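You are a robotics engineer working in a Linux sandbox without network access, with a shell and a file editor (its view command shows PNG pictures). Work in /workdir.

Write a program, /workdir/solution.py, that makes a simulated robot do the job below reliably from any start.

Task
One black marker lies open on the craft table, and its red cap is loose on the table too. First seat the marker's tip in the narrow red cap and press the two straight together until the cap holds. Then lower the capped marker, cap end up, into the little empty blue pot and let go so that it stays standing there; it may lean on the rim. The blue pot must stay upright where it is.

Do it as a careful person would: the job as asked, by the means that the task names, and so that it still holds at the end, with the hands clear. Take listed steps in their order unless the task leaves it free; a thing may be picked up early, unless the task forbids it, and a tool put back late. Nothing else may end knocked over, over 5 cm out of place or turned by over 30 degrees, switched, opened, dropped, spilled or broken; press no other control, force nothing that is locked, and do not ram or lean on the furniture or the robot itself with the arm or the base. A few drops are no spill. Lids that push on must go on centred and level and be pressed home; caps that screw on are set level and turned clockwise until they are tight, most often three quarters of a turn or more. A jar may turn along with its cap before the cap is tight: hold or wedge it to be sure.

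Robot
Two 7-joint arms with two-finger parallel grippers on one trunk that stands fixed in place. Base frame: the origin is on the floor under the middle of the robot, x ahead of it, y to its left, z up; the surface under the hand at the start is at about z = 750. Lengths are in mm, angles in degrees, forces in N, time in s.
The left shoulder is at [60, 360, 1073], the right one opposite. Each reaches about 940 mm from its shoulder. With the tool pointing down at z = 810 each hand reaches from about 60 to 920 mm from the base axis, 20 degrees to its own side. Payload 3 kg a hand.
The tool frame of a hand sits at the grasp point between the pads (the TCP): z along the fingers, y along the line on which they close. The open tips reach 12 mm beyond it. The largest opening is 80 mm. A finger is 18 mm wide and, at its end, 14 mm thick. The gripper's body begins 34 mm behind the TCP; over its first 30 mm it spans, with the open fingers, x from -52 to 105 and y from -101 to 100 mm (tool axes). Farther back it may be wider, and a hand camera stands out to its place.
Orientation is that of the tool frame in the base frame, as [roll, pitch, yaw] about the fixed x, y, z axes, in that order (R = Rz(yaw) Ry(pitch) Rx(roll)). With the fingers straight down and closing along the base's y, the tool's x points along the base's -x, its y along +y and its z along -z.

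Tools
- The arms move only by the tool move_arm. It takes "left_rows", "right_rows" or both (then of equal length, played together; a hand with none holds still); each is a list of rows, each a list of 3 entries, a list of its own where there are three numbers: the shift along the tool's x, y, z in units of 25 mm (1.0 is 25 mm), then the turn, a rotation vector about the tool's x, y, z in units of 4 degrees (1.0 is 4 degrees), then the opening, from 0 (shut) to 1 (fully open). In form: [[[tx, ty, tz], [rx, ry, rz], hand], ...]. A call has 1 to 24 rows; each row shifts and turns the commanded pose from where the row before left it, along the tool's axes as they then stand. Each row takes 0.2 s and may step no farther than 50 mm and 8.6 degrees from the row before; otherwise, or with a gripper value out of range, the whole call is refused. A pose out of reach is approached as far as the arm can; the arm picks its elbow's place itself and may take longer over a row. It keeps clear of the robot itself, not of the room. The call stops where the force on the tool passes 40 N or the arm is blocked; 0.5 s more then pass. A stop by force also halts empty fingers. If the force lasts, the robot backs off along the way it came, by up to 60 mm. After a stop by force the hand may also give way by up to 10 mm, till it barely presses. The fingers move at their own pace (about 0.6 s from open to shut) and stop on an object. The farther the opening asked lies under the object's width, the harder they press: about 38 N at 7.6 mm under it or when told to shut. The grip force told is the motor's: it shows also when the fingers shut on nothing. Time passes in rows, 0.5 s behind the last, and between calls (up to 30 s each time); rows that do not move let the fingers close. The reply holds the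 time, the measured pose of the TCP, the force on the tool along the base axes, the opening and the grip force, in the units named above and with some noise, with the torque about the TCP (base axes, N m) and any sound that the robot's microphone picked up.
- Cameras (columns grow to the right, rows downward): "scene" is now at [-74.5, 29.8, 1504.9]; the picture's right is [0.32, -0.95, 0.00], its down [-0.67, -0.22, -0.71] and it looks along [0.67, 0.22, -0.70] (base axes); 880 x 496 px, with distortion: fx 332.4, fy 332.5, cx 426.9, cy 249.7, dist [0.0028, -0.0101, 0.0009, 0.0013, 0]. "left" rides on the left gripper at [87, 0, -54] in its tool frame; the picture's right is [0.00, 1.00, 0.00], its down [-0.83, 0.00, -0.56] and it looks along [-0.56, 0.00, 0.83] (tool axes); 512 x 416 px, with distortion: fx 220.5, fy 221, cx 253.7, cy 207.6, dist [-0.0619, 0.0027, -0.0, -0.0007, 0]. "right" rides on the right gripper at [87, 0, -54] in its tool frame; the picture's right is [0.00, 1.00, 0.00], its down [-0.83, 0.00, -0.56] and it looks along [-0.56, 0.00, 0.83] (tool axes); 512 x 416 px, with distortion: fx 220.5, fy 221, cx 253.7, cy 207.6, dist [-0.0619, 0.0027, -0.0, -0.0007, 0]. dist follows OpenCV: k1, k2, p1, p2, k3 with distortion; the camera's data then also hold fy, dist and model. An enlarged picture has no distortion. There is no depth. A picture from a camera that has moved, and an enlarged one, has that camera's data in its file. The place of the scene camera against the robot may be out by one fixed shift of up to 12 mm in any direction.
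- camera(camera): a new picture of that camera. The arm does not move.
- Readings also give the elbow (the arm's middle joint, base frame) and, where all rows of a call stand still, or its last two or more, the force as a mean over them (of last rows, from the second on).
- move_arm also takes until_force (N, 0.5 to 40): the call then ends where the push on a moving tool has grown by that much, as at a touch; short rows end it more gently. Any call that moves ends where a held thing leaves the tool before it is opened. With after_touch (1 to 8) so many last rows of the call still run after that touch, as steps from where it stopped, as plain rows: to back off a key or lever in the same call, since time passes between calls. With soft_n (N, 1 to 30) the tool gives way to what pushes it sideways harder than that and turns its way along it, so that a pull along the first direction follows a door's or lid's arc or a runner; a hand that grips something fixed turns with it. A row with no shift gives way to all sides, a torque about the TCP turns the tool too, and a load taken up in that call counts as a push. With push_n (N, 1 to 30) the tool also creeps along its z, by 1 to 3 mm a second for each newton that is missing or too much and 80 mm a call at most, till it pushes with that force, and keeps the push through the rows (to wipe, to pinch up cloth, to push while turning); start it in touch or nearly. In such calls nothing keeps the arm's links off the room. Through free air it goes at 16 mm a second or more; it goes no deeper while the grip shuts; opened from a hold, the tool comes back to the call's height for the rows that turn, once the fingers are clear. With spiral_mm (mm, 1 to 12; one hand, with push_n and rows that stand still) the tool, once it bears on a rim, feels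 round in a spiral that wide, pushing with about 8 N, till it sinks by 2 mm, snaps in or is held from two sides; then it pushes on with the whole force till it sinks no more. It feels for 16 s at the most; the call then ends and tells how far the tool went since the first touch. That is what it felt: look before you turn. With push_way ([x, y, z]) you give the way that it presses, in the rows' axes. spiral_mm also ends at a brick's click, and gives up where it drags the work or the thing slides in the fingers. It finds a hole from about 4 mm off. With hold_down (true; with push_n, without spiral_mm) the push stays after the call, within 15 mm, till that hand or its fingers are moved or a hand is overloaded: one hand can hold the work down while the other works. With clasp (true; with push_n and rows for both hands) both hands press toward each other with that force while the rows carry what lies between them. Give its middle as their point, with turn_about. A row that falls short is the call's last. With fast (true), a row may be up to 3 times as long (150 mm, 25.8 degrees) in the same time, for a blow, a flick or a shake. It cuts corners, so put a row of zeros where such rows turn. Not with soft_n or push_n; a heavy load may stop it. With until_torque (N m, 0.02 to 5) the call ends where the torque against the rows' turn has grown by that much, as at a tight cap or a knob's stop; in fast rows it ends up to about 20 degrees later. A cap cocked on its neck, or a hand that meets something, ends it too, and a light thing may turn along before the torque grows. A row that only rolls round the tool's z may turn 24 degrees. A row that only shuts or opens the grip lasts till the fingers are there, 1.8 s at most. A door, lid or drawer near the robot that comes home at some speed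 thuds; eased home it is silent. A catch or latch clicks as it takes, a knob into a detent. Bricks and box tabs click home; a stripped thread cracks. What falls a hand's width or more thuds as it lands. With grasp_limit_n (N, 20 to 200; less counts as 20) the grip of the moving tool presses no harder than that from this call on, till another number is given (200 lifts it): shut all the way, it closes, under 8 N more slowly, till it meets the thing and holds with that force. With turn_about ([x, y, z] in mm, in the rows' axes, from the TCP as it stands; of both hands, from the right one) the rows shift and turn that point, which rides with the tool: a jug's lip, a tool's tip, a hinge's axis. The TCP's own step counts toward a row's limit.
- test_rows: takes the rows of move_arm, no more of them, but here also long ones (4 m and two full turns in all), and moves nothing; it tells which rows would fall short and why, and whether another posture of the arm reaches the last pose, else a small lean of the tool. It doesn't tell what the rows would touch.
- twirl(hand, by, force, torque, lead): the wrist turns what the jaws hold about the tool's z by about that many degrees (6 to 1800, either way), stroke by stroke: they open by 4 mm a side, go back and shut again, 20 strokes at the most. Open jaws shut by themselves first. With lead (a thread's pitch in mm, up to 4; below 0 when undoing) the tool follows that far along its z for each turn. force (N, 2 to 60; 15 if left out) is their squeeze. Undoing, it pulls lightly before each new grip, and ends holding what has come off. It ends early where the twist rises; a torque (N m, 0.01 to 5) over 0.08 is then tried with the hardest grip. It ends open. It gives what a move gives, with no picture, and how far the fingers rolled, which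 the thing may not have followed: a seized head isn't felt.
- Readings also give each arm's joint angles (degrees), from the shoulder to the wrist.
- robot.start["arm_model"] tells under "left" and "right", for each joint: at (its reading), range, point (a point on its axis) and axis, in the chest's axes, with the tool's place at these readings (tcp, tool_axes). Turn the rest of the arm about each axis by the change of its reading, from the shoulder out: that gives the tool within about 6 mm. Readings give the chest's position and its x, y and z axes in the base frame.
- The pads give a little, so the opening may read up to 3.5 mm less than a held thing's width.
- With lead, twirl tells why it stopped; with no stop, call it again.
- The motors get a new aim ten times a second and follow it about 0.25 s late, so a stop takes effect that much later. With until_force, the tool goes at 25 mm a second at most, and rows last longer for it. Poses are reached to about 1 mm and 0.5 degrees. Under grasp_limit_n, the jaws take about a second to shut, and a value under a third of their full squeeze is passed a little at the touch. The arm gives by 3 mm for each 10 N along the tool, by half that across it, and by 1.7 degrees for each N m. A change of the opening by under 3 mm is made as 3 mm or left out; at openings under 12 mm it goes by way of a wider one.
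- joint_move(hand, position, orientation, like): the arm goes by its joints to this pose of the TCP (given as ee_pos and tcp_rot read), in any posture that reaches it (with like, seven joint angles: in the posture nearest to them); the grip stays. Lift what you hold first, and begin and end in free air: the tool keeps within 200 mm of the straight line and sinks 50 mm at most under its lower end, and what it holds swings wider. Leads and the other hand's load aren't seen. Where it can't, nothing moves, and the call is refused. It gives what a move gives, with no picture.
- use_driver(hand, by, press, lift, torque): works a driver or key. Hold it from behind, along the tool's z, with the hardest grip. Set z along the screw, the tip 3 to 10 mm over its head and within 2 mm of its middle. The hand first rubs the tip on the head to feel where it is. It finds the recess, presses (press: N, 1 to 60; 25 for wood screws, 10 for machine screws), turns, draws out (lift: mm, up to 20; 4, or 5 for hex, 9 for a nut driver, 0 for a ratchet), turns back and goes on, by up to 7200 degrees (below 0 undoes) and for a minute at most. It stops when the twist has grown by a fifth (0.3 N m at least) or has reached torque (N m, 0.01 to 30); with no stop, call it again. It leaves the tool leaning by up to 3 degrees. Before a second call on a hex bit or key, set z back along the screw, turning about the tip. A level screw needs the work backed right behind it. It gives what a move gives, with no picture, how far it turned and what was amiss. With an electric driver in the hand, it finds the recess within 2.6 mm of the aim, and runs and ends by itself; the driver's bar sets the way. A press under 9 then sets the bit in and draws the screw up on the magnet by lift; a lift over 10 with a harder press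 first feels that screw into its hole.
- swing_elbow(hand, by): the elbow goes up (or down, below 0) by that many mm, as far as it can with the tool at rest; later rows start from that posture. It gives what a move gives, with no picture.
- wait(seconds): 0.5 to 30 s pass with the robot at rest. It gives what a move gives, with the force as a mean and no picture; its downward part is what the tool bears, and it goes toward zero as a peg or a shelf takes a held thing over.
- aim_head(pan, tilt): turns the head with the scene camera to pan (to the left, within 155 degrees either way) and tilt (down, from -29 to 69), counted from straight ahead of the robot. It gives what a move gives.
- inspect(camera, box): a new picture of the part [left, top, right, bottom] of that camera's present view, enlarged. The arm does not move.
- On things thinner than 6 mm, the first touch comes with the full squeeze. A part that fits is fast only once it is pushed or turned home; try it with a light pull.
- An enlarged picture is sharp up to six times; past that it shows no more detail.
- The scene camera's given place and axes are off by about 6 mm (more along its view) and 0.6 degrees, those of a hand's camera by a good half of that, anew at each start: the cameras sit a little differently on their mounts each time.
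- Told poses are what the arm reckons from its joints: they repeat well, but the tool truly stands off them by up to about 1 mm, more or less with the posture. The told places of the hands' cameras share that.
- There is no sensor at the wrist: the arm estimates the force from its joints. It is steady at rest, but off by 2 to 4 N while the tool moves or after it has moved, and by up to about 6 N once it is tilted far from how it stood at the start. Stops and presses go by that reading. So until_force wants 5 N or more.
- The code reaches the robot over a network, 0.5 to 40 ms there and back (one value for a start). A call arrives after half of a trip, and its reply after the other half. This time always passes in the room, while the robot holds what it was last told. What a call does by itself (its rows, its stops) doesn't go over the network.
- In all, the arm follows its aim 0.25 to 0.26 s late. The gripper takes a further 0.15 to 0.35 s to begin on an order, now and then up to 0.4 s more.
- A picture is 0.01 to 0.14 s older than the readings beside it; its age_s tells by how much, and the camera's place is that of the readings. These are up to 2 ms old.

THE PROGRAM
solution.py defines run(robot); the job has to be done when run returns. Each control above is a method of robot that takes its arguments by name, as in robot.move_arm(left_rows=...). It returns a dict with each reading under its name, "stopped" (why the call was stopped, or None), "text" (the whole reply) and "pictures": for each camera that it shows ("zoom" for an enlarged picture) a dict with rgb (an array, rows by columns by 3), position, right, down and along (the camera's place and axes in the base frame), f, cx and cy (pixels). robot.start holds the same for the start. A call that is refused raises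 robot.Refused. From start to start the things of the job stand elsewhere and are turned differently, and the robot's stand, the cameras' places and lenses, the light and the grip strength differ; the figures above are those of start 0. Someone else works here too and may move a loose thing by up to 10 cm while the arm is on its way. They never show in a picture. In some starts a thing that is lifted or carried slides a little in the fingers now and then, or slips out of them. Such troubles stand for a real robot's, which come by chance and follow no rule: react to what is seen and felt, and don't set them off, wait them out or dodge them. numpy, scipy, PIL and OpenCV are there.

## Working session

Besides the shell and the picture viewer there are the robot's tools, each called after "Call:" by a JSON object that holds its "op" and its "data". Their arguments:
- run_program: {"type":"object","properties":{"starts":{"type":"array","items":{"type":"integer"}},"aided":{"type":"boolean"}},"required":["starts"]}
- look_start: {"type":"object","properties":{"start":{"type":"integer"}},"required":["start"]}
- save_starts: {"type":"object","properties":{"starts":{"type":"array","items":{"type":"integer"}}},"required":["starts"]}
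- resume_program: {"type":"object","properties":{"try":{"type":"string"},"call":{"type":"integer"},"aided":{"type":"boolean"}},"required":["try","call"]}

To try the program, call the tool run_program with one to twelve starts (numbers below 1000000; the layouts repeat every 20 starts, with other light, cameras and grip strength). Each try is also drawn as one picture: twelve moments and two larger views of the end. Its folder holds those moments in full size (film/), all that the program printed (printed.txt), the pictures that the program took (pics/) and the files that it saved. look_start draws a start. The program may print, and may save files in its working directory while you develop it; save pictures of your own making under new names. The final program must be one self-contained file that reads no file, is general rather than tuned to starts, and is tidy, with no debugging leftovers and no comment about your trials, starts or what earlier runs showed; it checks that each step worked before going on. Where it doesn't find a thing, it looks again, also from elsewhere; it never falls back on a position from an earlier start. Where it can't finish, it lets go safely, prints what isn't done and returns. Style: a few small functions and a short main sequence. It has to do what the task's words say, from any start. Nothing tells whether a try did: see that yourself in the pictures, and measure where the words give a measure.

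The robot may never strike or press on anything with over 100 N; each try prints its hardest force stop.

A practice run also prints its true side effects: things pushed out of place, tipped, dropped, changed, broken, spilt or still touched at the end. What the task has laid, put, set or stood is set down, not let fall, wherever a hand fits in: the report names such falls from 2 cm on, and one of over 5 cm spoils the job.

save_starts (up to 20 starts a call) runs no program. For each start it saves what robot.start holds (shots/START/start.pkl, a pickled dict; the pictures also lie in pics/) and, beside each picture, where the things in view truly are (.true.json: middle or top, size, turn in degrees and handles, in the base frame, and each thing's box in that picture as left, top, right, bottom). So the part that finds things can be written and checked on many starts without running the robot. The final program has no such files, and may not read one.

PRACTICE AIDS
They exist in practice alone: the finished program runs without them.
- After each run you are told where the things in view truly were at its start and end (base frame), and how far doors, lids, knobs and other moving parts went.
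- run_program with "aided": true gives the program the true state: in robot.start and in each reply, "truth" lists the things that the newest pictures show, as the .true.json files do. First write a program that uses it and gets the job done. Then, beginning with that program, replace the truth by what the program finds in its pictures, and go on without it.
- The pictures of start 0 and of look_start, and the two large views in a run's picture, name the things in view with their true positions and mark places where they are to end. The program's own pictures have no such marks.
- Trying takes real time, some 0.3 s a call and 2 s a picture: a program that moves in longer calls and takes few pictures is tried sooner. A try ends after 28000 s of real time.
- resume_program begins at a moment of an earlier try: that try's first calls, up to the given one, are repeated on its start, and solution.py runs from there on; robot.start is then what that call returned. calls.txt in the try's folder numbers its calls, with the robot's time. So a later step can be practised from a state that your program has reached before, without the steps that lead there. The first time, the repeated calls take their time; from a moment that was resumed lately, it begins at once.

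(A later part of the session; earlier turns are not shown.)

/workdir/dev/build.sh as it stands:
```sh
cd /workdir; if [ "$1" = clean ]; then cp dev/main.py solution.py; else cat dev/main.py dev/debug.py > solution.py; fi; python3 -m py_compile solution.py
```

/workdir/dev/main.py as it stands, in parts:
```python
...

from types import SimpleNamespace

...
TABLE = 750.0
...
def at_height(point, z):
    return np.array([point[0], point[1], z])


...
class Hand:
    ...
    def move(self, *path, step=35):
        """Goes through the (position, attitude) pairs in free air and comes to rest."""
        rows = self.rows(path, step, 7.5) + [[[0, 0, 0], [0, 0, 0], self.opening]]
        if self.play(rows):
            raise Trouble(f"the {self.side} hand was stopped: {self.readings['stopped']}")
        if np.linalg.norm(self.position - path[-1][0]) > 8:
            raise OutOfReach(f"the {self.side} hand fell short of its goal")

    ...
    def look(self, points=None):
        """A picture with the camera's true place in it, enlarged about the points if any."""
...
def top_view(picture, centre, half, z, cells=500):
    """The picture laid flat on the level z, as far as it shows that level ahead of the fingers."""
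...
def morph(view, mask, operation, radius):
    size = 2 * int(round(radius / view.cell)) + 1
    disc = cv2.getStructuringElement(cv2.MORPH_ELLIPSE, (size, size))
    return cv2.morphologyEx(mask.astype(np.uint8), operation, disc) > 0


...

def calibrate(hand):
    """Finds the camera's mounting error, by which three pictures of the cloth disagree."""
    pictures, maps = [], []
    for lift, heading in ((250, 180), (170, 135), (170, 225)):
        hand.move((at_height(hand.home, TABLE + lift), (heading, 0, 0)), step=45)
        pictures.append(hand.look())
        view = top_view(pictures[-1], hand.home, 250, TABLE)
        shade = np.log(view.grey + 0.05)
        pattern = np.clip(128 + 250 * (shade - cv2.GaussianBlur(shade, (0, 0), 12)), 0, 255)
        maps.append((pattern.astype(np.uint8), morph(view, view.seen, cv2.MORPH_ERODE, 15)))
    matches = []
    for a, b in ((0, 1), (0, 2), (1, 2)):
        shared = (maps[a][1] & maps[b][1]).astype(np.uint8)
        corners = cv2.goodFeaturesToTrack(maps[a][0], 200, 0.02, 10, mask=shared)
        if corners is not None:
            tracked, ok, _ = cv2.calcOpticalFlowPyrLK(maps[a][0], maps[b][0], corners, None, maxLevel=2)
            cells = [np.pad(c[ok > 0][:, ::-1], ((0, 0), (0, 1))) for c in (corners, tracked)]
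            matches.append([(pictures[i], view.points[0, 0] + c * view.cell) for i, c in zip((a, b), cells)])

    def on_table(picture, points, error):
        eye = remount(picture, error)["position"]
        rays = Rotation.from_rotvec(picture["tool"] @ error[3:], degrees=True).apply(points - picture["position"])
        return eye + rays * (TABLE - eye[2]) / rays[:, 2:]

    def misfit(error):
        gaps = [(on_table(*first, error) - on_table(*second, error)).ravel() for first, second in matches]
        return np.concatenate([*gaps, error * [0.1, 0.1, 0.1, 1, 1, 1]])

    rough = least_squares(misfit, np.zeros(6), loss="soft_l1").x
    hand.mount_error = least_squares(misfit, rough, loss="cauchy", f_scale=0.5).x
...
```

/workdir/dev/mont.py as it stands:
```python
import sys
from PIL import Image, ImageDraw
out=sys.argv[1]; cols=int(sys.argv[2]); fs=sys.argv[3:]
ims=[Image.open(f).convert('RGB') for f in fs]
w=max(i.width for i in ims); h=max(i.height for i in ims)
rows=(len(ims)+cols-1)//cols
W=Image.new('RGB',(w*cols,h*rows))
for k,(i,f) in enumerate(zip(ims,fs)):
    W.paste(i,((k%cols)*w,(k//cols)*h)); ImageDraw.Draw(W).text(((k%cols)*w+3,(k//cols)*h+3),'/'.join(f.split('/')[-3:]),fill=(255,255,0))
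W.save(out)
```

```bash
cd /workdir && cat runs/009_start4/log.txt | cut -c1-330; ls runs/009_start4 runs/009_start4/pics
```

```text
> calibrate
  #1 t1.8 l n6 uf [449.7, 400.1, 999.9] [-179.9, -0.1, -179.9] F [-0.3, -0.1, -2.0] w 80.0 80.0 g 0.0 q [  2 -22  -8 153  -4  49  -3]  
  pic #2 [0] left
  #3 t4.0 l n8 uf [450.9, 400.2, 920.4] [179.9, -0.2, 134.6] F [0.9, -0.5, -1.0] w 80.0 80.0 g 0.0 q [  8 -11 -15 157  -6  34 -47]  
  pic #4 [1] left
  #5 t7.4 l n14 uf [449.6, 400.5, 919.9] [-179.7, -0.1, -134.5] F [0.2, -0.3, -0.4] w 80.0 80.0 g 0.0 q [ -2 -11  -4 157  -1  34  40]  
  pic #6 [2] left
< calibrate [1.14, 1.1, 5.01, 0.14, 0.07, 0.32]
> calibrate
  #7 t8.5 r n2 uf [480.0, -239.9, 1000.2] [-180.0, 0.0, -180.0] F [0.4, 0.4, -0.5] w 80.0 80.0 g 0.0 q [ 11 -14   5 145   2  49  15]  
  pic #8 [3] right
  #9 t10.7 r n8 uf [479.5, -239.9, 919.4] [180.0, 0.3, 134.9] F [-0.5, -0.2, 0.5] w 80.0 80.0 g 0.1 q [  6  -4  10 149   1  35  61]  
  pic #10 [4] right
  #11 t14.1 r n14 uf [480.0, -239.8, 919.3] [179.8, -0.1, -134.9] F [-1.1, 0.3, -0.7] w 80.0 80.0 g 0.0 q [ 10  -4   6 149   1  35 -30]  
  pic #12 [5] right
< calibrate [0.64, 10.41, -5.12, 0.12, -0.01, 5.17]
  #13 t17.0 r n11 uf [419.9, 60.4, 1000.8] [179.9, 0.2, -180.0] F [-0.2, 0.2, 0.1] w 80.0 80.0 g 0.1 q [ 26   6  24 123  -3  52  52]  
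  pic #14 [6] right
  #15 t19.4 r n9 uf [430.2, -201.0, 999.6] [179.9, -0.3, -179.8] F [1.6, 1.6, -0.4] w 80.0 80.0 g 0.2 q [ 15 -20   9 151   4  49  20]  
  pic #16 [7] right
> study_cap
  #18 t22.8 r n14 uf [647.7, 146.8, 869.0] [-179.8, 0.0, 179.9] F [0.7, 0.3, 0.0] w 80.0 80.0 g 0.0 q [ 34  57  12  60 -12  64  46]  
  pic #19 [8] right
< study_cap (None, {'marker': ([520.0, 57.0, 756.0], 180.0, 90), 'ni pot': ([739.0, -186.0, 770.0], 147.0, 0), 'er cap': ([518.0, 150.0, 770.0], 180.0, 0)})
  #20 t25.2 r n9 uf [419.2, 60.0, 1000.5] [-179.9, 0.2, 179.9] F [0.4, -0.1, 0.8] w 80.0 80.0 g 0.1 q [ 31   6  19 123  -3  52  51]  
  pic #21 [9] right
  #22 t28.4 r n13 uf [599.7, -300.7, 998.6] [-180.0, -0.1, -179.9] F [-0.6, 0.8, 0.4] w 80.0 80.0 g 0.0 q [  8   4  -2 125   0  51   6]  
  pic #23 [10] right
  #24 t31.0 r n10 uf [560.9, 0.5, 1050.7] [-180.0, -0.1, -180.0] F [0.8, -0.6, 0.0] w 80.0 80.0 g 0.1 q [ 25  13  12 105  -3  62  38]  
  pic #25 [11] right
> study_cap
  #27 t33.4 r n9 uf [624.5, 159.4, 870.5] [-180.0, -0.1, -180.0] F [-0.9, 1.2, 0.2] w 80.0 80.0 g 0.0 q [36 54 10 65 -9 61 47]  
  pic #28 [12] right
< study_cap ({'centre': array([522.1, 160.4, 790. ]), 'direction': array([-0., -0., -1.]), 'headings': (np.float64(175.8602437314568), np.float64(355.86024373145676))}, {'marker': ([520.0, 57.0, 756.0], 180.0, 90), 'ni pot': ([739.0, -186.0, 770.0], 147.0, 0), 'er cap': ([518.0, 150.0, 770.0], 180.0, 0)})
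> study_cap
  #30 t34.4 r n2 uf [607.3, 160.1, 870.0] [179.9, -0.1, -180.0] F [1.3, 0.9, 0.6] w 80.0 80.0 g 0.0 q [36 51 10 71 -9 59 48]  
  pic #31 [13] right
< study_cap ({'centre': array([521.1, 158.8, 790. ]), 'direction': array([-0., -0., -1.]), 'headings': (np.float64(176.89146175904878), np.float64(356.89146175904875))}, {'marker': ([520.0, 57.0, 756.0], 180.0, 90), 'ni pot': ([739.0, -186.0, 770.0], 147.0, 0), 'er cap': ([518.0, 150.0, 770.0], 180.0, 0)})
> pick
  #33 t35.9 r n1 uf [607.3, 160.1, 869.9] [179.9, -0.1, -180.0] F [1.3, 0.9, 0.5] w 80.0 36.5 g 0.0 q [36 51 10 71 -9 59 48]  
  #34 t37.6 r n6 uf [521.3, 159.4, 809.6] [179.7, 0.3, 176.5] F [0.4, 1.5, 1.3] w 80.0 36.5 g 0.2 q [ 40  46  10  92 -10  43  58]  
  #35 t38.5 r n2 uf [521.9, 158.7, 810.1] [-179.8, -0.3, 177.0] F [0.6, -0.1, -0.5] w 80.0 36.5 g 0.1 q [ 40  46  10  91 -10  44  57]  
  #36 t42.0 r n15 uf7 [521.6, 158.3, 781.8] [-179.8, -0.3, 177.0] F [-1.6, -0.3, 2.9] w 80.0 36.5 g 0.0 q [ 40  49   9  90 -10  42  57]  
  #37 t43.5 r n1 uf [521.6, 158.3, 781.8] [-179.8, -0.3, 177.0] F [-1.6, 0.2, 2.4] w 80.0 13.8 g 36.2 q [ 40  49   9  90 -10  42  57]  
  #38 t45.1 r n5 uf [520.6, 158.8, 849.7] [-179.8, -0.3, 177.0] F [-1.5, 0.0, -0.6] w 80.0 13.8 g 35.2 q [40 41 10 92 -9 48 56]  
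< pick (None, {'marker': ([520.0, 57.0, 756.0], 180.0, 90), 'ni pot': ([739.0, -186.0, 770.0], 147.0, 0), 'er cap': ([517.0, 159.0, 841.0], 177.0, 1)})
  #39 t48.4 r n14 uf [481.2, -240.8, 870.2] [-179.8, -0.3, 177.0] F [0.6, 0.9, 0.3] w 80.0 13.8 g 36.1 q [ 12   4   4 149  -1  27  19]  
  #40 t50.9 l n10 uf [418.8, 120.0, 999.7] [180.0, 0.0, 179.9] F [-0.5, 0.1, -1.4] w 80.0 13.8 g 0.1 q [ 20 -15  14 146   4  49  30]  
  pic #41 [14] left
> study_marker
  #43 t53.0 l n7 uf [519.9, 56.3, 869.5] [179.9, 0.0, 179.9] F [-0.6, 0.2, -1.1] w 80.0 13.8 g 0.2 q [ 20  19  13 127  -7  35  38]  
  pic #44 [15] left
< study_marker ({'centre': array([520.3,  55.8, 756.3]), 'direction': array([ 0.,  1., -0.]), 'headings': (np.float64(89.43403109863819),), 'capped': np.False_}, {'marker': ([520.0, 57.0, 756.0], 180.0, 90), 'ni pot': ([739.0, -186.0, 770.0], 147.0, 0), 'er cap': ([478.0, -241.0, 862.0], 177.0, 1)})
> pick
  #46 t54.4 l n1 uf [519.8, 56.4, 869.6] [180.0, 0.1, 179.9] F [-0.6, 0.2, -1.1] w 35.8 13.8 g 0.1 q [ 20  19  13 127  -7  35  38]  
  #47 t58.2 l n16 uf [519.7, 28.7, 810.0] [-179.8, -0.1, 89.7] F [0.4, -0.3, -1.2] w 35.8 13.8 g 0.1 q [ 11  31  23 122 -23  32 -39]  
  #48 t59.1 l n2 uf [519.7, 28.6, 809.9] [-179.8, -0.1, 89.2] F [0.3, -0.3, -1.2] w 35.8 13.8 g 0.1 q [ 11  31  23 122 -23  32 -39]  
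  #49 t64.0 l n22 uf7 [519.7, 29.2, 768.4] [179.8, -0.1, 89.2] F [0.0, 0.8, 0.1] w 35.8 13.8 g 0.1 q [ 14  36  20 121 -26  27 -37]  
  #50 t65.5 l n7 uf5 [519.8, 29.1, 762.2] [179.8, -0.1, 89.3] F [0.6, 1.1, 0.9] w 35.8 13.8 g 0.4 q [ 14  37  19 120 -27  27 -36]  stopped in row 5 (left hand): the force on the tool changed by as much as w
  #51 t66.5 l n2 uf [519.8, 29.0, 762.9] [179.8, -0.1, 89.3] F [0.6, 1.2, -0.2] w 35.8 13.8 g 0.0 q [ 14  37  20 120 -27  27 -36]  
  #52 t67.6 l n1 uf [519.8, 29.0, 763.0] [179.8, -0.1, 89.2] F [0.5, 1.2, -0.2] w 11.2 13.8 g 35.6 q [ 14  37  20 120 -27  27 -36]  
  #53 t69.3 l n6 uf [519.8, 28.6, 849.9] [179.8, -0.1, 89.2] F [-0.2, -1.1, -2.3] w 11.2 13.8 g 35.9 q [  9  26  26 123 -20  35 -42]  
< pick (None, {'marker': ([520.0, 57.0, 843.0], 179.0, 90), 'ni pot': ([739.0, -186.0, 770.0], 147.0, 0), 'er cap': ([478.0, -241.0, 862.0], 177.0, 1)})
> hold_up
  #54 t72.7 l n14 uf [491.2, 60.2, 870.1] [-179.9, -0.1, 179.7] F [0.3, -1.0, -1.4] w 11.2 13.8 g 36.3 q [ 22  15  13 132  -6  33  39]  
  #55 t76.8 l n18 uf [489.9, 10.4, 849.4] [-110.8, -90.0, -158.9] F [-2.0, -1.1, -0.2] w 11.2 13.8 g 36.1 q [-12  41  32 128  98  68  11]  
< hold_up (None, {'marker': ([489.0, 3.0, 878.0], 2.0, 0), 'ni pot': ([739.0, -186.0, 770.0], 147.0, 0), 'er cap': ([478.0, -241.0, 862.0], 177.0, 1)})
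> line_up
  #56 t78.9 r n8 uf [489.9, -51.3, 967.9] [-179.9, -0.2, 180.0] F [0.5, -0.5, 0.8] w 11.2 13.8 g 36.2 q [ 22   5  14 129  -2  46  37]  
  pic #57 [16] left
  pic #58 [17] right
> measure_marker
< measure_marker (array([81.7, -0.5, 11.9]), array([57.3, -0.3,  2.1]), 'base', array([490.4,  -1.4, 931.1]), array([ 0.3, -2.1, 57.3]), {'marker': ([489.0, 3.0, 877.0], 2.0, 0), 'ni pot': ([739.0, -186.0, 770.0], 147.0, 0), 'er cap': ([487.0, -51.0, 960.0], -180.0, 1)})
> measure_cap
< measure_cap (array([-0.2,  0.1, 29.8]), array([-1.2,  0.1, 57.3]), 'base', array([490. , -51.3, 938.1]), array([  1. ,  -0. , -57.3]), {'marker': ([489.0, 3.0, 877.0], 2.0, 0), 'ni pot': ([739.0, -186.0, 770.0], 147.0, 0), 'er cap': ([487.0, -51.0, 960.0], -180.0, 1)})
  #59 t81.5 r n9 uf [491.2, -2.9, 961.3] [177.9, -1.4, -179.9] F [-0.1, -0.5, 9.2] w 11.2 13.8 g 35.8 q [ 24  10  15 124   0  46  39]  
  pic #60 [18] left
  pic #61 [19] right
> measure_marker
< measure_marker (array([82.7, -0.7,  7.2]), array([57.3,  0. , -0.4]), 'base', array([490.4,   3.8, 930.7]), array([-0. ,  0.4, 57.3]), {'marker': ([490.0, 3.0, 876.0], 2.0, 0), 'ni pot': ([739.0, -186.0, 770.0], 147.0, 0), 'er cap': ([488.0, -2.0, 953.0], -180.0, 2)})
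> measure_cap
< measure_cap (array([-0.1, -0.4, 29.9]), array([-1.3, -5.6, 57. ]), 'base', array([490.5,  -2.2, 931.4]), array([ -0.1,  -3.5, -57.2]), {'marker': ([490.0, 3.0, 876.0], 2.0, 0), 'ni pot': ([739.0, -186.0, 770.0], 147.0, 0), 'er cap': ([488.0, -2.0, 953.0], -180.0, 2)})
  #62 t82.8 r n2 uf [492.1, 1.9, 959.6] [174.8, -1.2, -179.8] F [-1.2, -2.8, 14.8] w 11.2 13.8 g 35.5 q [ 24  10  16 124   3  44  36]  
  pic #63 [20] left
  pic #64 [21] right
> measure_marker
< measure_marker (array([82.2, -1.4,  0.7]), array([57. , -0.9, -5.3]), 'base', array([491.4,  10.4, 929.1]), array([ 0.9,  5.4, 57. ]), {'marker': ([490.0, 5.0, 875.0], 0.0, 4), 'ni pot': ([739.0, -186.0, 770.0], 147.0, 0), 'er cap': ([489.0, 3.0, 951.0], -180.0, 5)})
> measure_cap
< measure_cap (array([ 0.2,  1. , 30. ]), array([-1. ,  5.6, 57. ]), 'base', array([491.2,   5.7, 929.8]), array([ -0.3,  10.7, -56.3]), {'marker': ([490.0, 5.0, 875.0], 0.0, 4), 'ni pot': ([739.0, -186.0, 770.0], 147.0, 0), 'er cap': ([489.0, 3.0, 951.0], -180.0, 5)})
  #65 t84.4 r n4 uf [492.5, 17.3, 957.9] [-169.3, -1.6, 179.8] F [-1.7, 0.0, 19.9] w 11.2 13.8 g 35.7 q [ 30  17  14 113 -12  60  50]  
  pic #66 [22] left
  pic #67 [23] right
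> measure_marker
< measure_marker (array([80.5, -1.6, -7.2]), array([ 56.2,  -0.7, -11.1]), 'base', array([491.7,  17.1, 926.5]), array([ 0.8, 11. , 56.2]), {'marker': ([490.0, 7.0, 873.0], -1.0, 10), 'ni pot': ([739.0, -186.0, 770.0], 147.0, 0), 'er cap': ([489.0, 16.0, 950.0], -180.0, 11)})
> measure_cap
< measure_cap (array([-0.1, -0.6, 31.9]), array([-1.3, -4. , 57.1]), 'base', array([491.7,  10.7, 926.7]), array([ -0.3, -14.5, -55.4]), {'marker': ([490.0, 7.0, 873.0], -1.0, 10), 'ni pot': ([739.0, -186.0, 770.0], 147.0, 0), 'er cap': ([489.0, 16.0, 950.0], -180.0, 11)})
Traceback (most recent call last):
  File "solution.py", line 672, in run
    try: _run(_Spy(robot))
         ~~~~^^^^^^^^^^^^^
  File "solution.py", line 627, in run
    line_up(left, right)
    ~~~~~~~^^^^^^^^^^^^^
  File "solution.py", line 659, in g
    out = f(*a, **k); _log("<", name, show(a, out)); return out
  File "solution.py", line 555, in line_up
    raise Trouble("the cap does not line up with the marker")
<run_path>.Trouble: the cap does not line up with the marker

runs/009_start4:
calls.txt
film
film.png
log.txt
pics
pics.pkl
printed.txt
solution.py

runs/009_start4/pics:
000_left.json
000_left.png
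000_right.json
000_right.png
000_scene.json
000_scene.png
002_left.json
002_left.png
004_left.json
004_left.png
007_left.json
007_left.png
009_right.json
009_right.png
011_right.json
011_right.png
014_right.json
014_right.png
016_right.json
016_right.png
019_right.json
019_right.png
022_zoom.json
022_zoom.png
025_right.json
025_right.png
027_right.json
027_right.png
030_right.json
030_right.png
033_zoom.json
033_zoom.png
036_zoom.json
036_zoom.png
049_left.json
049_left.png
052_zoom.json
052_zoom.png
069_zoom.json
069_zoom.png
070_zoom.json
070_zoom.png
072_zoom.json
072_zoom.png
073_zoom.json
073_zoom.png
076_zoom.json
076_zoom.png
077_zoom.json
077_zoom.png
079_zoom.json
079_zoom.png
080_zoom.json
080_zoom.png
```

```bash
cd /workdir && python3 dev/mont.py /tmp/m.png 3 runs/009_start4/pics/{002_left,004_left,007_left,009_right,011_right,014_right}.png
```

```text
(no output)
```

View /tmp/m.png

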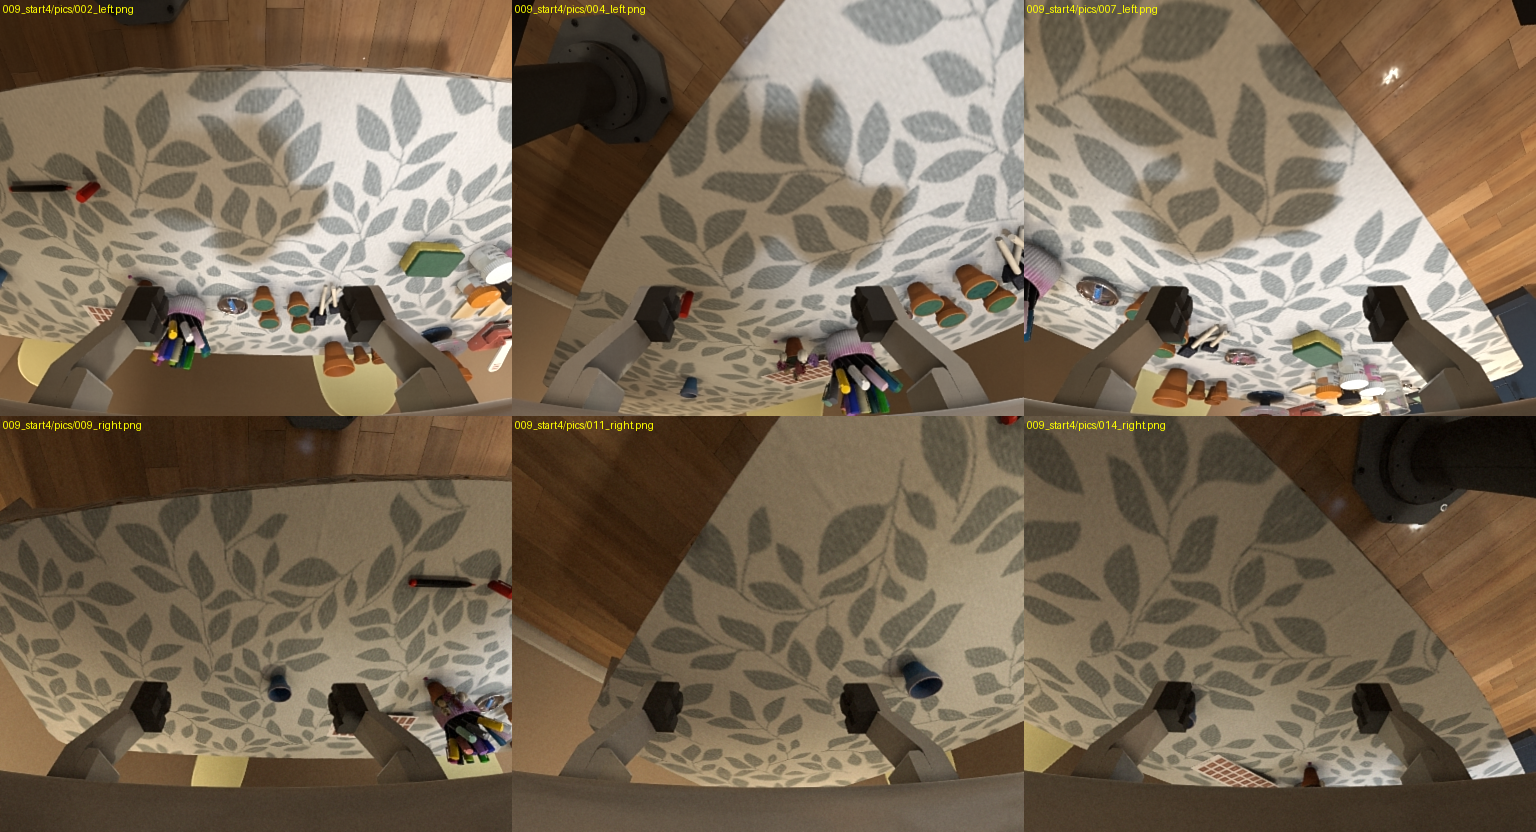

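```bash
cd /workdir && python3 - <<'E'
s=open('dev/main.py').read()
old=s[s.index('def calibrate(hand):'):s.index('    def on_table(picture')]
new='''def calibrate(hand):
    """Finds the camera's mounting error, by which pictures of the cloth from four poses disagree."""
    pictures, maps = [], []
    for x, y, lift, heading in ((0, 70, 250, 180), (0, -70, 220, 180), (40, 0, 170, 135), (40, 0, 170, 225)):
        hand.move((at_height(hand.home + [x, y, 0], TABLE + lift), (heading, 0, 0)), step=45)
        pictures.append(hand.look())
        view = top_view(pictures[-1], hand.home + [60, 0, 0], 250, TABLE)
        shade = np.log(view.grey + 0.05)
        pattern = np.clip(128 + 250 * (shade - cv2.GaussianBlur(shade, (0, 0), 12)), 0, 255)
        maps.append((pattern.astype(np.uint8), morph(view, view.seen, cv2.MORPH_ERODE, 15)))
    matches = []
    for a, b in combinations(range(len(maps)), 2):
        shared = (maps[a][1] & maps[b][1]).astype(np.uint8)
        corners = cv2.goodFeaturesToTrack(maps[a][0], 200, 0.02, 10, mask=shared)
        if corners is not None:
            tracked = cv2.calcOpticalFlowPyrLK(maps[a][0], maps[b][0], corners, None, maxLevel=2)[0]
            back = cv2.calcOpticalFlowPyrLK(maps[b][0], maps[a][0], tracked, None, maxLevel=2)[0]
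            sure = (np.linalg.norm(back - corners, axis=2) < 0.5) & (np.linalg.norm(tracked - corners, axis=2) < 15)
            cells = [np.pad(c[sure][:, ::-1], ((0, 0), (0, 1))) for c in (corners, tracked)]
            matches.append([(pictures[i], view.points[0, 0] + c * view.cell) for i, c in zip((a, b), cells)])

'''
s=s.replace(old,new).replace("from types import SimpleNamespace","from itertools import combinations\nfrom types import SimpleNamespace")
open('dev/main.py','w').write(s)
E
sh dev/build.sh dbg
```

```text
(no output)
```

Call:
{"op": "run_program", "data": {"starts": [4], "aided": true}}

```text
start 4: the program ran to its end; ended at 112 s after 79 calls; force stops 0; side effects: none; picture: runs/010_start4/film.png
truly, at the start (base frame, mm): red marker middle [520.0, 57.0, 756.0], turned 180.0 degrees; painted mini pot middle [739.0, -186.0, 770.0], turned 147.0 degrees; red marker cap middle [518.0, 150.0, 770.0], turned 180.0 degrees; statice sprig middle [741.0, 149.0, 793.0], turned 180.0 degrees; small cotton boll middle [737.0, 159.0, 788.0], turned 180.0 degrees; bunny tail middle [754.0, 173.0, 799.0], turned 180.0 degrees; lemon yellow marker cap middle [780.0, 243.0, 838.0], turned -175.0 degrees; cotton boll middle [748.0, 187.0, 791.0], turned 180.0 degrees; grey marker cap middle [793.0, 214.0, 845.0], turned -116.0 degrees; seed head middle [756.0, 146.0, 794.0], turned 180.0 degrees; white marker cap middle [788.0, 269.0, 839.0], turned 165.0 degrees; straw flower middle [770.0, 154.0, 799.0], turned 180.0 degrees; mint marker cap middle [806.0, 198.0, 842.0], turned -126.0 degrees; royal blue marker cap middle [816.0, 236.0, 858.0], turned 3.0 degrees; paper blossom middle [775.0, 191.0, 793.0], turned 180.0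 degrees; berry sprig middle [777.0, 165.0, 795.0], turned 180.0 degrees
truly, at the end (base frame, mm): red marker middle [750.0, -168.0, 802.0], turned 59.0 degrees; painted mini pot middle [739.0, -186.0, 770.0], turned 147.0 degrees; red marker cap middle [760.0, -146.0, 843.0], turned -118.0 degrees; clay-filled pot middle [779.0, 417.0, 770.0], turned 30.0 degrees; label sheet middle [912.0, 63.0, 758.0], turned 179.0 degrees; seed head middle [756.0, 146.0, 794.0], turned 180.0 degrees; white marker cap middle [788.0, 269.0, 839.0], turned 165.0 degrees; statice sprig middle [741.0, 149.0, 793.0], turned 180.0 degrees; straw flower middle [770.0, 154.0, 799.0], turned 180.0 degrees; lemon yellow marker cap middle [780.0, 243.0, 838.0], turned -175.0 degrees; flat-back gem middle [739.0, 133.0, 752.0], turned 180.0 degrees; cotton boll middle [748.0, 187.0, 791.0], turned 180.0 degrees; clay-filled pot middle [800.0, 492.0, 770.0], turned 180.0 degrees; small cotton boll middle [737.0, 159.0, 788.0], turned 180.0 degrees; pale pink marker cap middle [812.0, 286.0, 840.0], turned 7.0 degrees; berry sprig middle [777.0, 165.0, 795.0], turned 180.0 degrees
```

```bash
cd /workdir && cat runs/010_start4/log.txt | cut -c1-300
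```

```text
> calibrate
  #1 t2.1 l n8 uf [450.1, 470.9, 999.8] [-179.9, -0.1, -179.9] F [0.0, -0.5, -0.5] w 80.0 80.0 g 0.0 q [ -3 -20 -14 150  -6  49 -11]  
  pic #2 [0] left
  #3 t3.8 l n5 uf [449.8, 329.3, 970.4] [180.0, -0.1, -180.0] F [1.1, -0.1, -2.0] w 80.0 80.0 g 0.1 q [  6 -18  -2 155  -1  44   5]  
  pic #4 [1] left
  #5 t6.0 l n8 uf [491.0, 400.8, 919.7] [179.8, 0.0, 134.7] F [-0.3, -1.6, -1.3] w 80.0 80.0 g 0.2 q [  7  -5 -13 150  -2  35 -49]  
  pic #6 [2] left
  #7 t9.4 l n14 uf [488.9, 399.2, 919.9] [179.9, 0.1, -134.8] F [1.9, -0.7, -2.0] w 80.0 80.0 g 0.0 q [  2  -5  -7 150  -1  35  41]  
  pic #8 [3] left
< calibrate [0.94, 1.39, 5.28, 0.14, 0.03, 0.52]
> calibrate
  #9 t10.6 r n3 uf [480.1, -170.3, 999.9] [-180.0, 0.0, -180.0] F [-0.5, -1.2, 0.1] w 80.0 80.0 g 0.1 q [ 14 -10  10 141   2  49  23]  
  pic #10 [4] right
  #11 t12.2 r n5 uf [480.4, -309.7, 969.8] [-180.0, 0.0, -180.0] F [0.4, 0.6, 1.5] w 80.0 80.0 g 0.1 q [  7 -13   0 149   0  43   7]  
  pic #12 [5] right
  #13 t14.4 r n8 uf [519.7, -239.5, 920.1] [-179.8, 0.1, 135.1] F [-0.5, -1.4, 0.8] w 80.0 80.0 g 0.1 q [  7   2   7 142  -1  37  60]  
  pic #14 [6] right
  #15 t17.6 r n13 uf [519.6, -239.6, 920.1] [179.9, -0.1, -135.2] F [-0.6, -0.2, 1.7] w 80.0 80.0 g 0.1 q [  6   2   9 142   0  37 -30]  
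  pic #16 [7] right
< calibrate [1.41, 1.89, -5.78, 0.15, 0.02, -0.56]
  #17 t20.6 r n11 uf [419.3, 59.4, 1001.2] [179.7, 0.2, 179.9] F [0.9, -1.3, 0.9] w 80.0 80.0 g 0.2 q [ 24   6  26 123  -3  51  52]  
  pic #18 [8] right
  #19 t23.0 r n9 uf [431.0, -200.4, 1000.5] [180.0, 0.1, -179.9] F [0.4, 1.8, 0.4] w 80.0 80.0 g 0.1 q [ 13 -20  10 151   4  49  20]  
  pic #20 [9] right
> study_cap
  #22 t26.4 r n14 uf [610.0, 160.3, 868.2] [-179.7, -0.2, -179.9] F [-0.1, 0.5, -0.4] w 80.0 80.0 g 0.1 q [ 34  53  14  69 -13  60  49]  
  pic #23 [10] right
< study_cap ({'centre': array([521.8, 150.4, 790. ]), 'direction': array([-0., -0., -1.]), 'headings': (np.float64(-177.708136425143), np.float64(2.2918635748569898))}, {'marker': ([520.0, 57.0, 756.0], 180.0, 90), 'ni pot': ([739.0, -186.0, 770.0], 147.0, 0), 'er cap': ([518.0, 150.0, 770.0], 180.0
> study_cap
  #25 t27.5 r n2 uf [607.1, 150.4, 870.5] [179.8, 0.0, -179.9] F [0.5, 2.1, 0.3] w 80.0 80.0 g 0.1 q [ 33  50  15  74 -13  58  49]  
  pic #26 [11] right
< study_cap ({'centre': array([521.5, 150. , 790. ]), 'direction': array([-0., -0., -1.]), 'headings': (np.float64(-179.99649462303609), np.float64(0.0035053769639148413))}, {'marker': ([520.0, 57.0, 756.0], 180.0, 90), 'ni pot': ([739.0, -186.0, 770.0], 147.0, 0), 'er cap': ([518.0, 150.0, 770.0], 
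> pick
  #28 t28.9 r n1 uf [607.0, 150.4, 870.3] [179.8, -0.1, -179.9] F [0.5, 2.1, 0.2] w 80.0 36.5 g 0.0 q [ 33  50  15  74 -13  58  49]  
  #29 t30.6 r n6 uf [521.5, 149.8, 809.8] [-179.8, 0.0, 180.0] F [-0.4, 0.3, 0.4] w 80.0 36.5 g 0.1 q [ 36  45  14  93 -14  44  56]  
  #30 t31.5 r n2 uf [521.8, 150.0, 810.3] [179.6, 0.2, -180.0] F [0.4, 0.5, 1.2] w 80.0 36.5 g 0.0 q [ 36  45  14  93 -14  43  56]  
  #31 t35.0 r n15 uf7 [521.7, 149.9, 781.3] [179.7, 0.1, -180.0] F [-0.7, 0.6, 0.7] w 80.0 36.5 g 0.2 q [ 36  48  13  92 -15  41  56]  
  #32 t36.6 r n1 uf [521.8, 150.0, 781.4] [179.7, 0.1, -180.0] F [-0.6, 0.4, 0.9] w 80.0 13.8 g 36.0 q [ 36  48  13  92 -15  41  56]  
  #33 t38.1 r n5 uf [521.7, 150.0, 850.3] [179.7, 0.1, -180.0] F [-0.1, 1.1, -0.1] w 80.0 13.8 g 35.8 q [ 35  41  15  94 -13  47  55]  
< pick (None, {'marker': ([520.0, 57.0, 756.0], 180.0, 90), 'ni pot': ([739.0, -186.0, 770.0], 147.0, 0), 'er cap': ([518.0, 150.0, 839.0], 180.0, 0)})
  #34 t41.4 r n14 uf [478.0, -239.7, 870.9] [179.9, 0.1, 179.6] F [-0.4, 2.0, 0.2] w 80.0 13.8 g 36.2 q [  6   3  10 150  -1  26  17]  
  #35 t43.9 l n10 uf [420.0, 120.4, 1000.3] [180.0, -0.2, -179.8] F [-0.3, -0.1, -0.8] w 80.0 13.8 g 0.0 q [ 23 -14  11 146   4  49  31]  
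  pic #36 [12] left
> study_marker
  #38 t46.0 l n7 uf [520.3, 54.8, 870.4] [-179.9, 0.0, 179.9] F [-0.8, 0.5, -1.8] w 80.0 13.8 g 0.1 q [ 23  19  10 127  -6  35  37]  
  pic #39 [13] left
< study_marker ({'centre': array([520.7,  56.1, 756.3]), 'direction': array([0., 1., 0.]), 'headings': (np.float64(89.33245164328189),), 'capped': np.False_}, {'marker': ([520.0, 57.0, 756.0], 180.0, 90), 'ni pot': ([739.0, -186.0, 770.0], 147.0, 0), 'er cap': ([474.0, -239.0, 860.0], 179.0, 0)})
> pick
  #41 t47.4 l n1 uf [520.4, 54.8, 870.6] [-179.9, 0.0, 179.9] F [-0.7, 0.5, -1.7] w 35.8 13.8 g 0.0 q [ 23  19  10 127  -6  35  37]  
  #42 t51.2 l n16 uf [520.1, 29.7, 811.7] [179.6, -0.1, 89.4] F [-0.6, 0.6, -0.2] w 35.8 13.8 g 0.0 q [ 15  30  19 123 -19  30 -41]  
  #43 t52.1 l n2 uf [521.0, 29.7, 809.6] [-179.8, 0.3, 89.5] F [-0.8, -0.5, -0.2] w 35.8 13.8 g 0.0 q [ 15  30  20 122 -19  30 -42]  
  #44 t57.0 l n22 uf7 [520.6, 29.7, 767.8] [-179.8, 0.3, 89.5] F [1.8, 0.2, -0.2] w 35.8 13.8 g 0.0 q [ 17  36  17 121 -22  26 -40]  
  #45 t58.6 l n7 uf5 [520.6, 29.6, 762.2] [-179.8, 0.3, 89.5] F [1.0, -0.1, -0.4] w 35.8 13.8 g 0.1 q [ 17  36  17 121 -22  26 -40]  stopped in row 5 (left hand): the force on the tool changed by as much as w
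  #46 t59.6 l n2 uf [520.6, 29.6, 762.2] [-179.8, 0.3, 89.5] F [0.8, -0.1, -0.1] w 35.8 13.8 g 0.0 q [ 17  36  17 121 -22  26 -40]  
  #47 t60.7 l n1 uf [520.4, 29.7, 763.0] [-179.8, 0.3, 89.5] F [0.8, 0.2, -0.9] w 11.5 13.8 g 35.9 q [ 17  36  17 121 -22  26 -40]  
  #48 t62.4 l n6 uf [520.3, 29.3, 850.0] [-179.8, 0.3, 89.5] F [-0.4, 0.1, -2.5] w 11.5 13.8 g 35.8 q [ 13  25  22 123 -16  34 -44]  
< pick (None, {'marker': ([521.0, 57.0, 843.0], 180.0, 90), 'ni pot': ([739.0, -186.0, 770.0], 147.0, 0), 'er cap': ([474.0, -239.0, 860.0], 180.0, 0)})
> hold_up
  #49 t65.7 l n14 uf [490.2, 59.6, 868.9] [179.8, 0.0, 179.6] F [0.0, -1.1, 0.1] w 11.5 13.8 g 36.1 q [ 26  15   9 132  -5  33  38]  
  #50 t70.1 l n19 uf [490.7, 11.2, 850.3] [159.3, -90.0, -69.4] F [-3.6, -0.1, 1.5] w 11.5 13.8 g 36.0 q [ -8  40  27 128  99  71  12]  
< hold_up (None, {'marker': ([490.0, 4.0, 878.0], -3.0, 0), 'ni pot': ([739.0, -186.0, 770.0], 147.0, 0), 'er cap': ([474.0, -239.0, 860.0], 180.0, 0)})
> line_up
  #51 t72.2 r n8 uf [490.2, -49.5, 968.4] [179.6, 0.1, -179.9] F [0.1, -0.6, 0.2] w 11.5 13.8 g 36.2 q [ 17   5  19 129  -2  46  37]  
  pic #52 [14] left
  pic #53 [15] right
> measure_marker
< measure_marker (array([82.1, -0.9,  7.5]), array([57.3, -0.3,  1. ]), 'base', array([491.5,   3.4, 932.4]), array([ 0.3, -1. , 57.3]), {'marker': ([490.0, 4.0, 878.0], -3.0, 0), 'ni pot': ([739.0, -186.0, 770.0], 147.0, 0), 'er cap': ([486.0, -49.0, 957.0], 180.0, 0)})
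> measure_cap
< measure_cap (array([ 1. ,  0.1, 32.6]), array([ 0.1, -0.8, 57.3]), 'base', array([489.2, -49.1, 935.8]), array([ -0. ,  -0.4, -57.3]), {'marker': ([490.0, 4.0, 878.0], -3.0, 0), 'ni pot': ([739.0, -186.0, 770.0], 147.0, 0), 'er cap': ([486.0, -49.0, 957.0], 180.0, 0)})
  #54 t75.0 r n10 uf [493.1, 1.6, 960.2] [178.5, -0.2, -180.0] F [0.9, 0.0, 1.2] w 11.5 13.8 g 36.3 q [ 20  11  20 123  -4  46  42]  
  pic #55 [16] left
  pic #56 [17] right
> measure_marker
< measure_marker (array([82.1, -0.5,  6.1]), array([57.3,  0.2, -0.8]), 'base', array([491. ,   4.5, 932.7]), array([-0.2,  0.8, 57.3]), {'marker': ([490.0, 4.0, 878.0], -3.0, 0), 'ni pot': ([739.0, -186.0, 770.0], 147.0, 0), 'er cap': ([489.0, 2.0, 949.0], 180.0, 2)})
> measure_cap
< measure_cap (array([ 1.1,  0.4, 34. ]), array([-0.6,  0.1, 57.3]), 'base', array([491.8,   2.9, 926.2]), array([  0.4,   1.6, -57.3]), {'marker': ([490.0, 4.0, 878.0], -3.0, 0), 'ni pot': ([739.0, -186.0, 770.0], 147.0, 0), 'er cap': ([489.0, 2.0, 949.0], 180.0, 2)})
  #57 t76.3 r n2 uf [492.7, 4.6, 963.3] [-179.2, -0.5, -180.0] F [0.6, -1.0, -0.4] w 11.5 13.8 g 35.6 q [ 20  12  20 121  -6  49  44]  
  pic #58 [18] left
  pic #59 [19] right
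> measure_marker
< measure_marker (array([82.2, -0.4,  5.7]), array([57.3,  0.2, -1.3]), 'base', array([491. ,   4.9, 932.8]), array([-0.2,  1.3, 57.3]), {'marker': ([490.0, 4.0, 878.0], -3.0, 0), 'ni pot': ([739.0, -186.0, 770.0], 147.0, 0), 'er cap': ([489.0, 5.0, 952.0], 180.0, 1)})
> measure_cap
< measure_cap (array([ 1. ,  0.6, 33.6]), array([-0.6,  0.1, 57.3]), 'base', array([491.5,   4.7, 929.7]), array([  0.1,  -0.7, -57.3]), {'marker': ([490.0, 4.0, 878.0], -3.0, 0), 'ni pot': ([739.0, -186.0, 770.0], 147.0, 0), 'er cap': ([489.0, 5.0, 952.0], 180.0, 1)})
< line_up (None, {'marker': ([490.0, 4.0, 878.0], -3.0, 0), 'ni pot': ([739.0, -186.0, 770.0], 147.0, 0), 'er cap': ([489.0, 5.0, 952.0], 180.0, 1)})
> press_on
  #60 t80.5 r n18 uf7 [492.6, 4.7, 936.4] [-179.2, -0.5, -180.0] F [0.4, 0.0, 2.2] w 11.5 13.8 g 36.2 q [ 21  14  20 122  -7  46  45]  stopped in row 16 (right hand): the force on the tool changed by as much as
  #61 t83.2 r n13 uf21 [492.7, 5.6, 931.0] [-179.6, -0.1, -180.0] F [0.4, 0.0, 0.8] w 11.5 13.8 g 36.1 q [ 21  15  20 123  -7  44  45] snap stopped in row 11 (right hand): the force on the tool changed by as much as
< press_on (None, {'marker': ([491.0, 5.0, 873.0], -3.0, 0), 'ni pot': ([739.0, -186.0, 770.0], 147.0, 0), 'er cap': ([489.0, 5.0, 920.0], 180.0, 0)})
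> hand_over
  #62 t84.4 l n1 uf [491.0, 13.0, 844.4] [139.1, -89.8, -48.5] F [-3.8, -0.4, 2.9] w 45.4 13.8 g 0.0 q [ -8  40  27 128 100  70  11]  
  #63 t85.9 l n5 uf [489.4, 122.4, 845.1] [139.0, -89.8, -48.5] F [-3.9, -0.6, 1.5] w 45.4 13.8 g 0.2 q [-16  36  20 133  88  78  12]  
  #64 t90.4 l n20 uf [449.9, 399.8, 870.7] [179.9, -0.1, -179.9] F [-0.2, -0.7, -1.4] w 45.4 13.8 g 0.1 q [-10  -2   4 158   0  25  -6]  
< hand_over (None, {'marker': ([490.0, 4.0, 872.0], -3.0, 1), 'ni pot': ([739.0, -186.0, 770.0], 147.0, 0), 'er cap': ([488.0, 4.0, 919.0], 180.0, 1)})
> lower_into_pot
  pic #65 [20] right
  #66 t92.6 r n8 uf [429.3, -200.0, 999.9] [179.9, 0.1, 179.9] F [0.3, 1.5, -0.4] w 45.4 13.8 g 35.9 q [ 13 -20  11 151   5  49  20]  
  pic #67 [21] right
  #68 t95.0 r n9 uf [420.1, 60.0, 999.7] [179.9, 0.1, -180.0] F [0.2, -0.8, 0.6] w 45.4 13.8 g 35.7 q [ 22   6  27 123  -4  52  52]  
  pic #69 [22] right
  #70 t98.2 r n13 uf [600.5, -300.6, 999.9] [-179.7, -0.2, 180.0] F [0.0, -0.4, 0.5] w 45.4 13.8 g 36.0 q [  1   4   6 124  -1  52   7]  
  pic #71 [23] right
> study_pot
  #72 t100.2 r n7 uf [735.0, -187.1, 999.8] [-179.7, -0.2, -179.9] F [-1.1, -0.8, -0.2] w 45.4 13.8 g 35.7 q [ 8 30  8 87 -5 64 17]  
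  pic #73 [24] right
< study_pot ({'centre': array([ 740.8, -186.3,  790. ])}, {'marker': ([733.0, -187.0, 942.0], -2.0, 0), 'ni pot': ([739.0, -186.0, 770.0], 147.0, 0), 'er cap': ([731.0, -187.0, 989.0], 180.0, 1)})
> hanging_tail
  pic #74 [25] right
< hanging_tail (array([ 734.4, -186.9,  884.2]), {'marker': ([733.0, -187.0, 942.0], -2.0, 0), 'ni pot': ([739.0, -186.0, 770.0], 147.0, 0), 'er cap': ([731.0, -187.0, 989.0], 180.0, 0)})
  #75 t102.0 r n6 uf [741.3, -186.3, 916.0] [-179.7, -0.2, -179.9] F [-1.1, 0.9, 1.4] w 45.4 13.8 g 35.9 q [ 8 37  7 88 -6 55 18]  
  #76 t106.3 r n19 uf6 [740.9, -186.4, 880.0] [-179.7, -0.2, -179.9] F [0.7, 0.0, 2.6] w 45.4 13.8 g 36.0 q [ 9 40  7 89 -6 52 18]  
  #77 t108.8 r n13 uf5 [741.2, -186.3, 868.5] [-179.7, -0.2, -179.9] F [0.3, -0.3, 1.9] w 45.4 13.8 g 35.9 q [ 9 41  7 89 -6 51 18]  stopped in row 10 (right hand): the force on the tool changed by as much as
  #78 t110.3 r n1 uf [741.1, -186.4, 868.4] [-179.7, -0.2, -179.9] F [0.3, -0.3, 0.8] w 45.4 80.0 g 0.1 q [ 9 41  7 89 -6 51 18]  
  #79 t111.8 r n5 uf [741.1, -187.1, 938.3] [-179.7, -0.2, -179.9] F [-0.4, 1.1, -0.4] w 45.4 80.0 g 0.0 q [ 8 35  7 88 -5 58 17]  
< lower_into_pot (array([ 740.8, -186.3,  790. ]), {'marker': ([750.0, -168.0, 802.0], 59.0, 33), 'ni pot': ([739.0, -186.0, 770.0], 147.0, 0), 'er cap': ([760.0, -146.0, 843.0], -118.0, 33)})
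```

View /workdir/runs/010_start4/film.png

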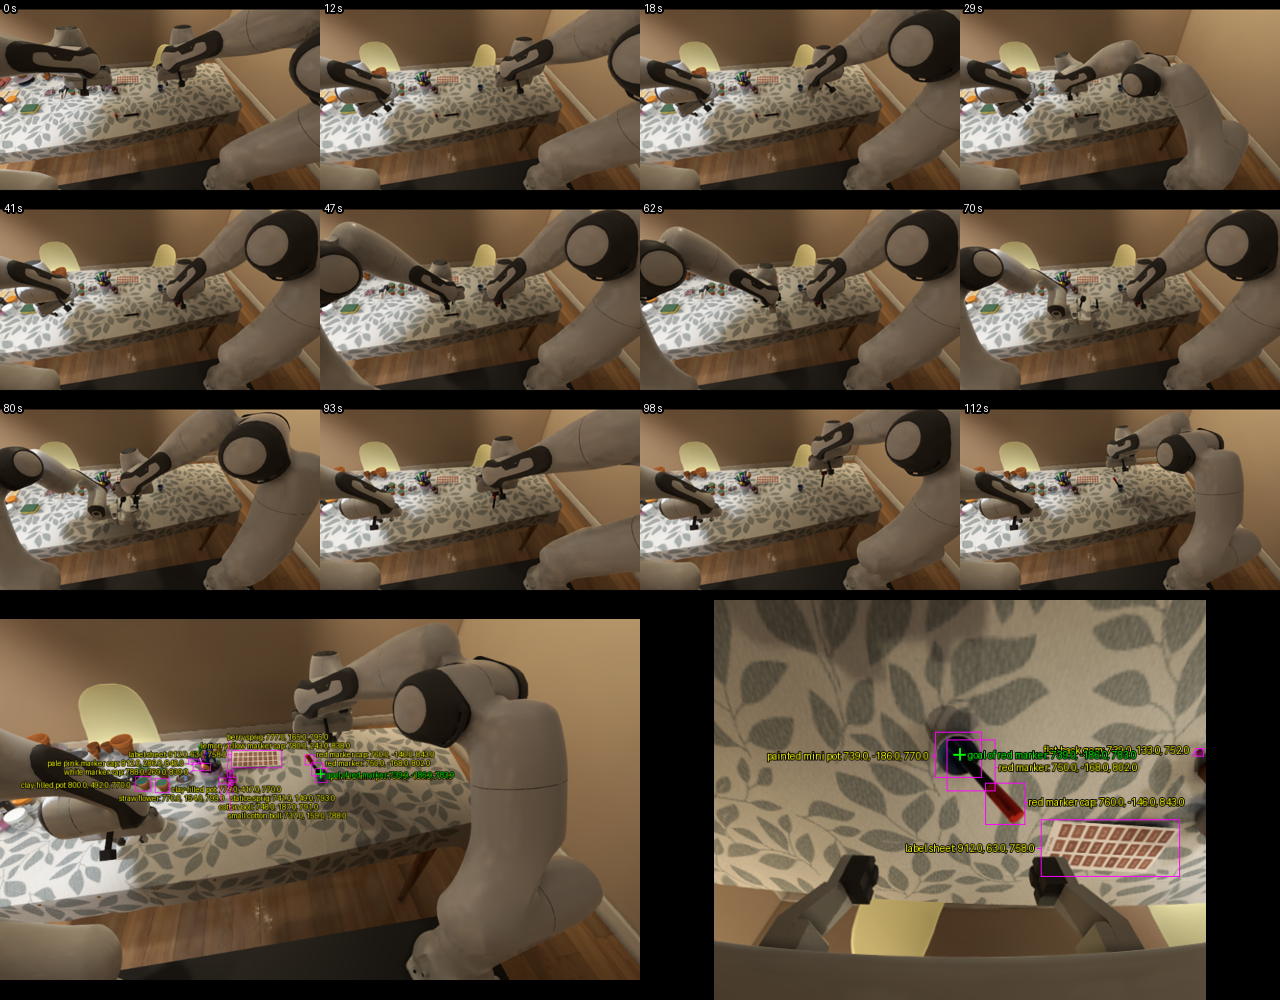

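```bash
cd /workdir
cat > dev/pp.py <<'E'
# usage: pp.py run out cols idx...   montage of pictures from pics.pkl
import sys,pickle,glob,cv2,numpy as np
P=pickle.load(open(glob.glob(f'/workdir/runs/{sys.argv[1]}*/pics.pkl')[0],'rb'))
cols=int(sys.argv[3]); ims=[]
for i in sys.argv[4:]:
    p=P[int(i)]; im=p['rgb'][...,::-1].copy(); s=min(512/im.shape[1],416/im.shape[0]); im=cv2.resize(im,None,fx=s,fy=s,interpolation=cv2.INTER_AREA)
    c=np.zeros((416,512,3),np.uint8); c[:im.shape[0],:im.shape[1]]=im[:416,:512]
    cv2.putText(c,f"[{i}] {p['side']} {np.round(p['tcp']).astype(int)}",(4,14),0,0.45,(0,255,255),1); ims.append(c)
while len(ims)%cols: ims.append(ims[0]*0)
cv2.imwrite(sys.argv[2],np.vstack([np.hstack(ims[i:i+cols]) for i in range(0,len(ims),cols)]))
E
python3 dev/pp.py 010 /tmp/m.png 3 8 21 24 25 14 15 18 19 11
```

```text
(no output)
```

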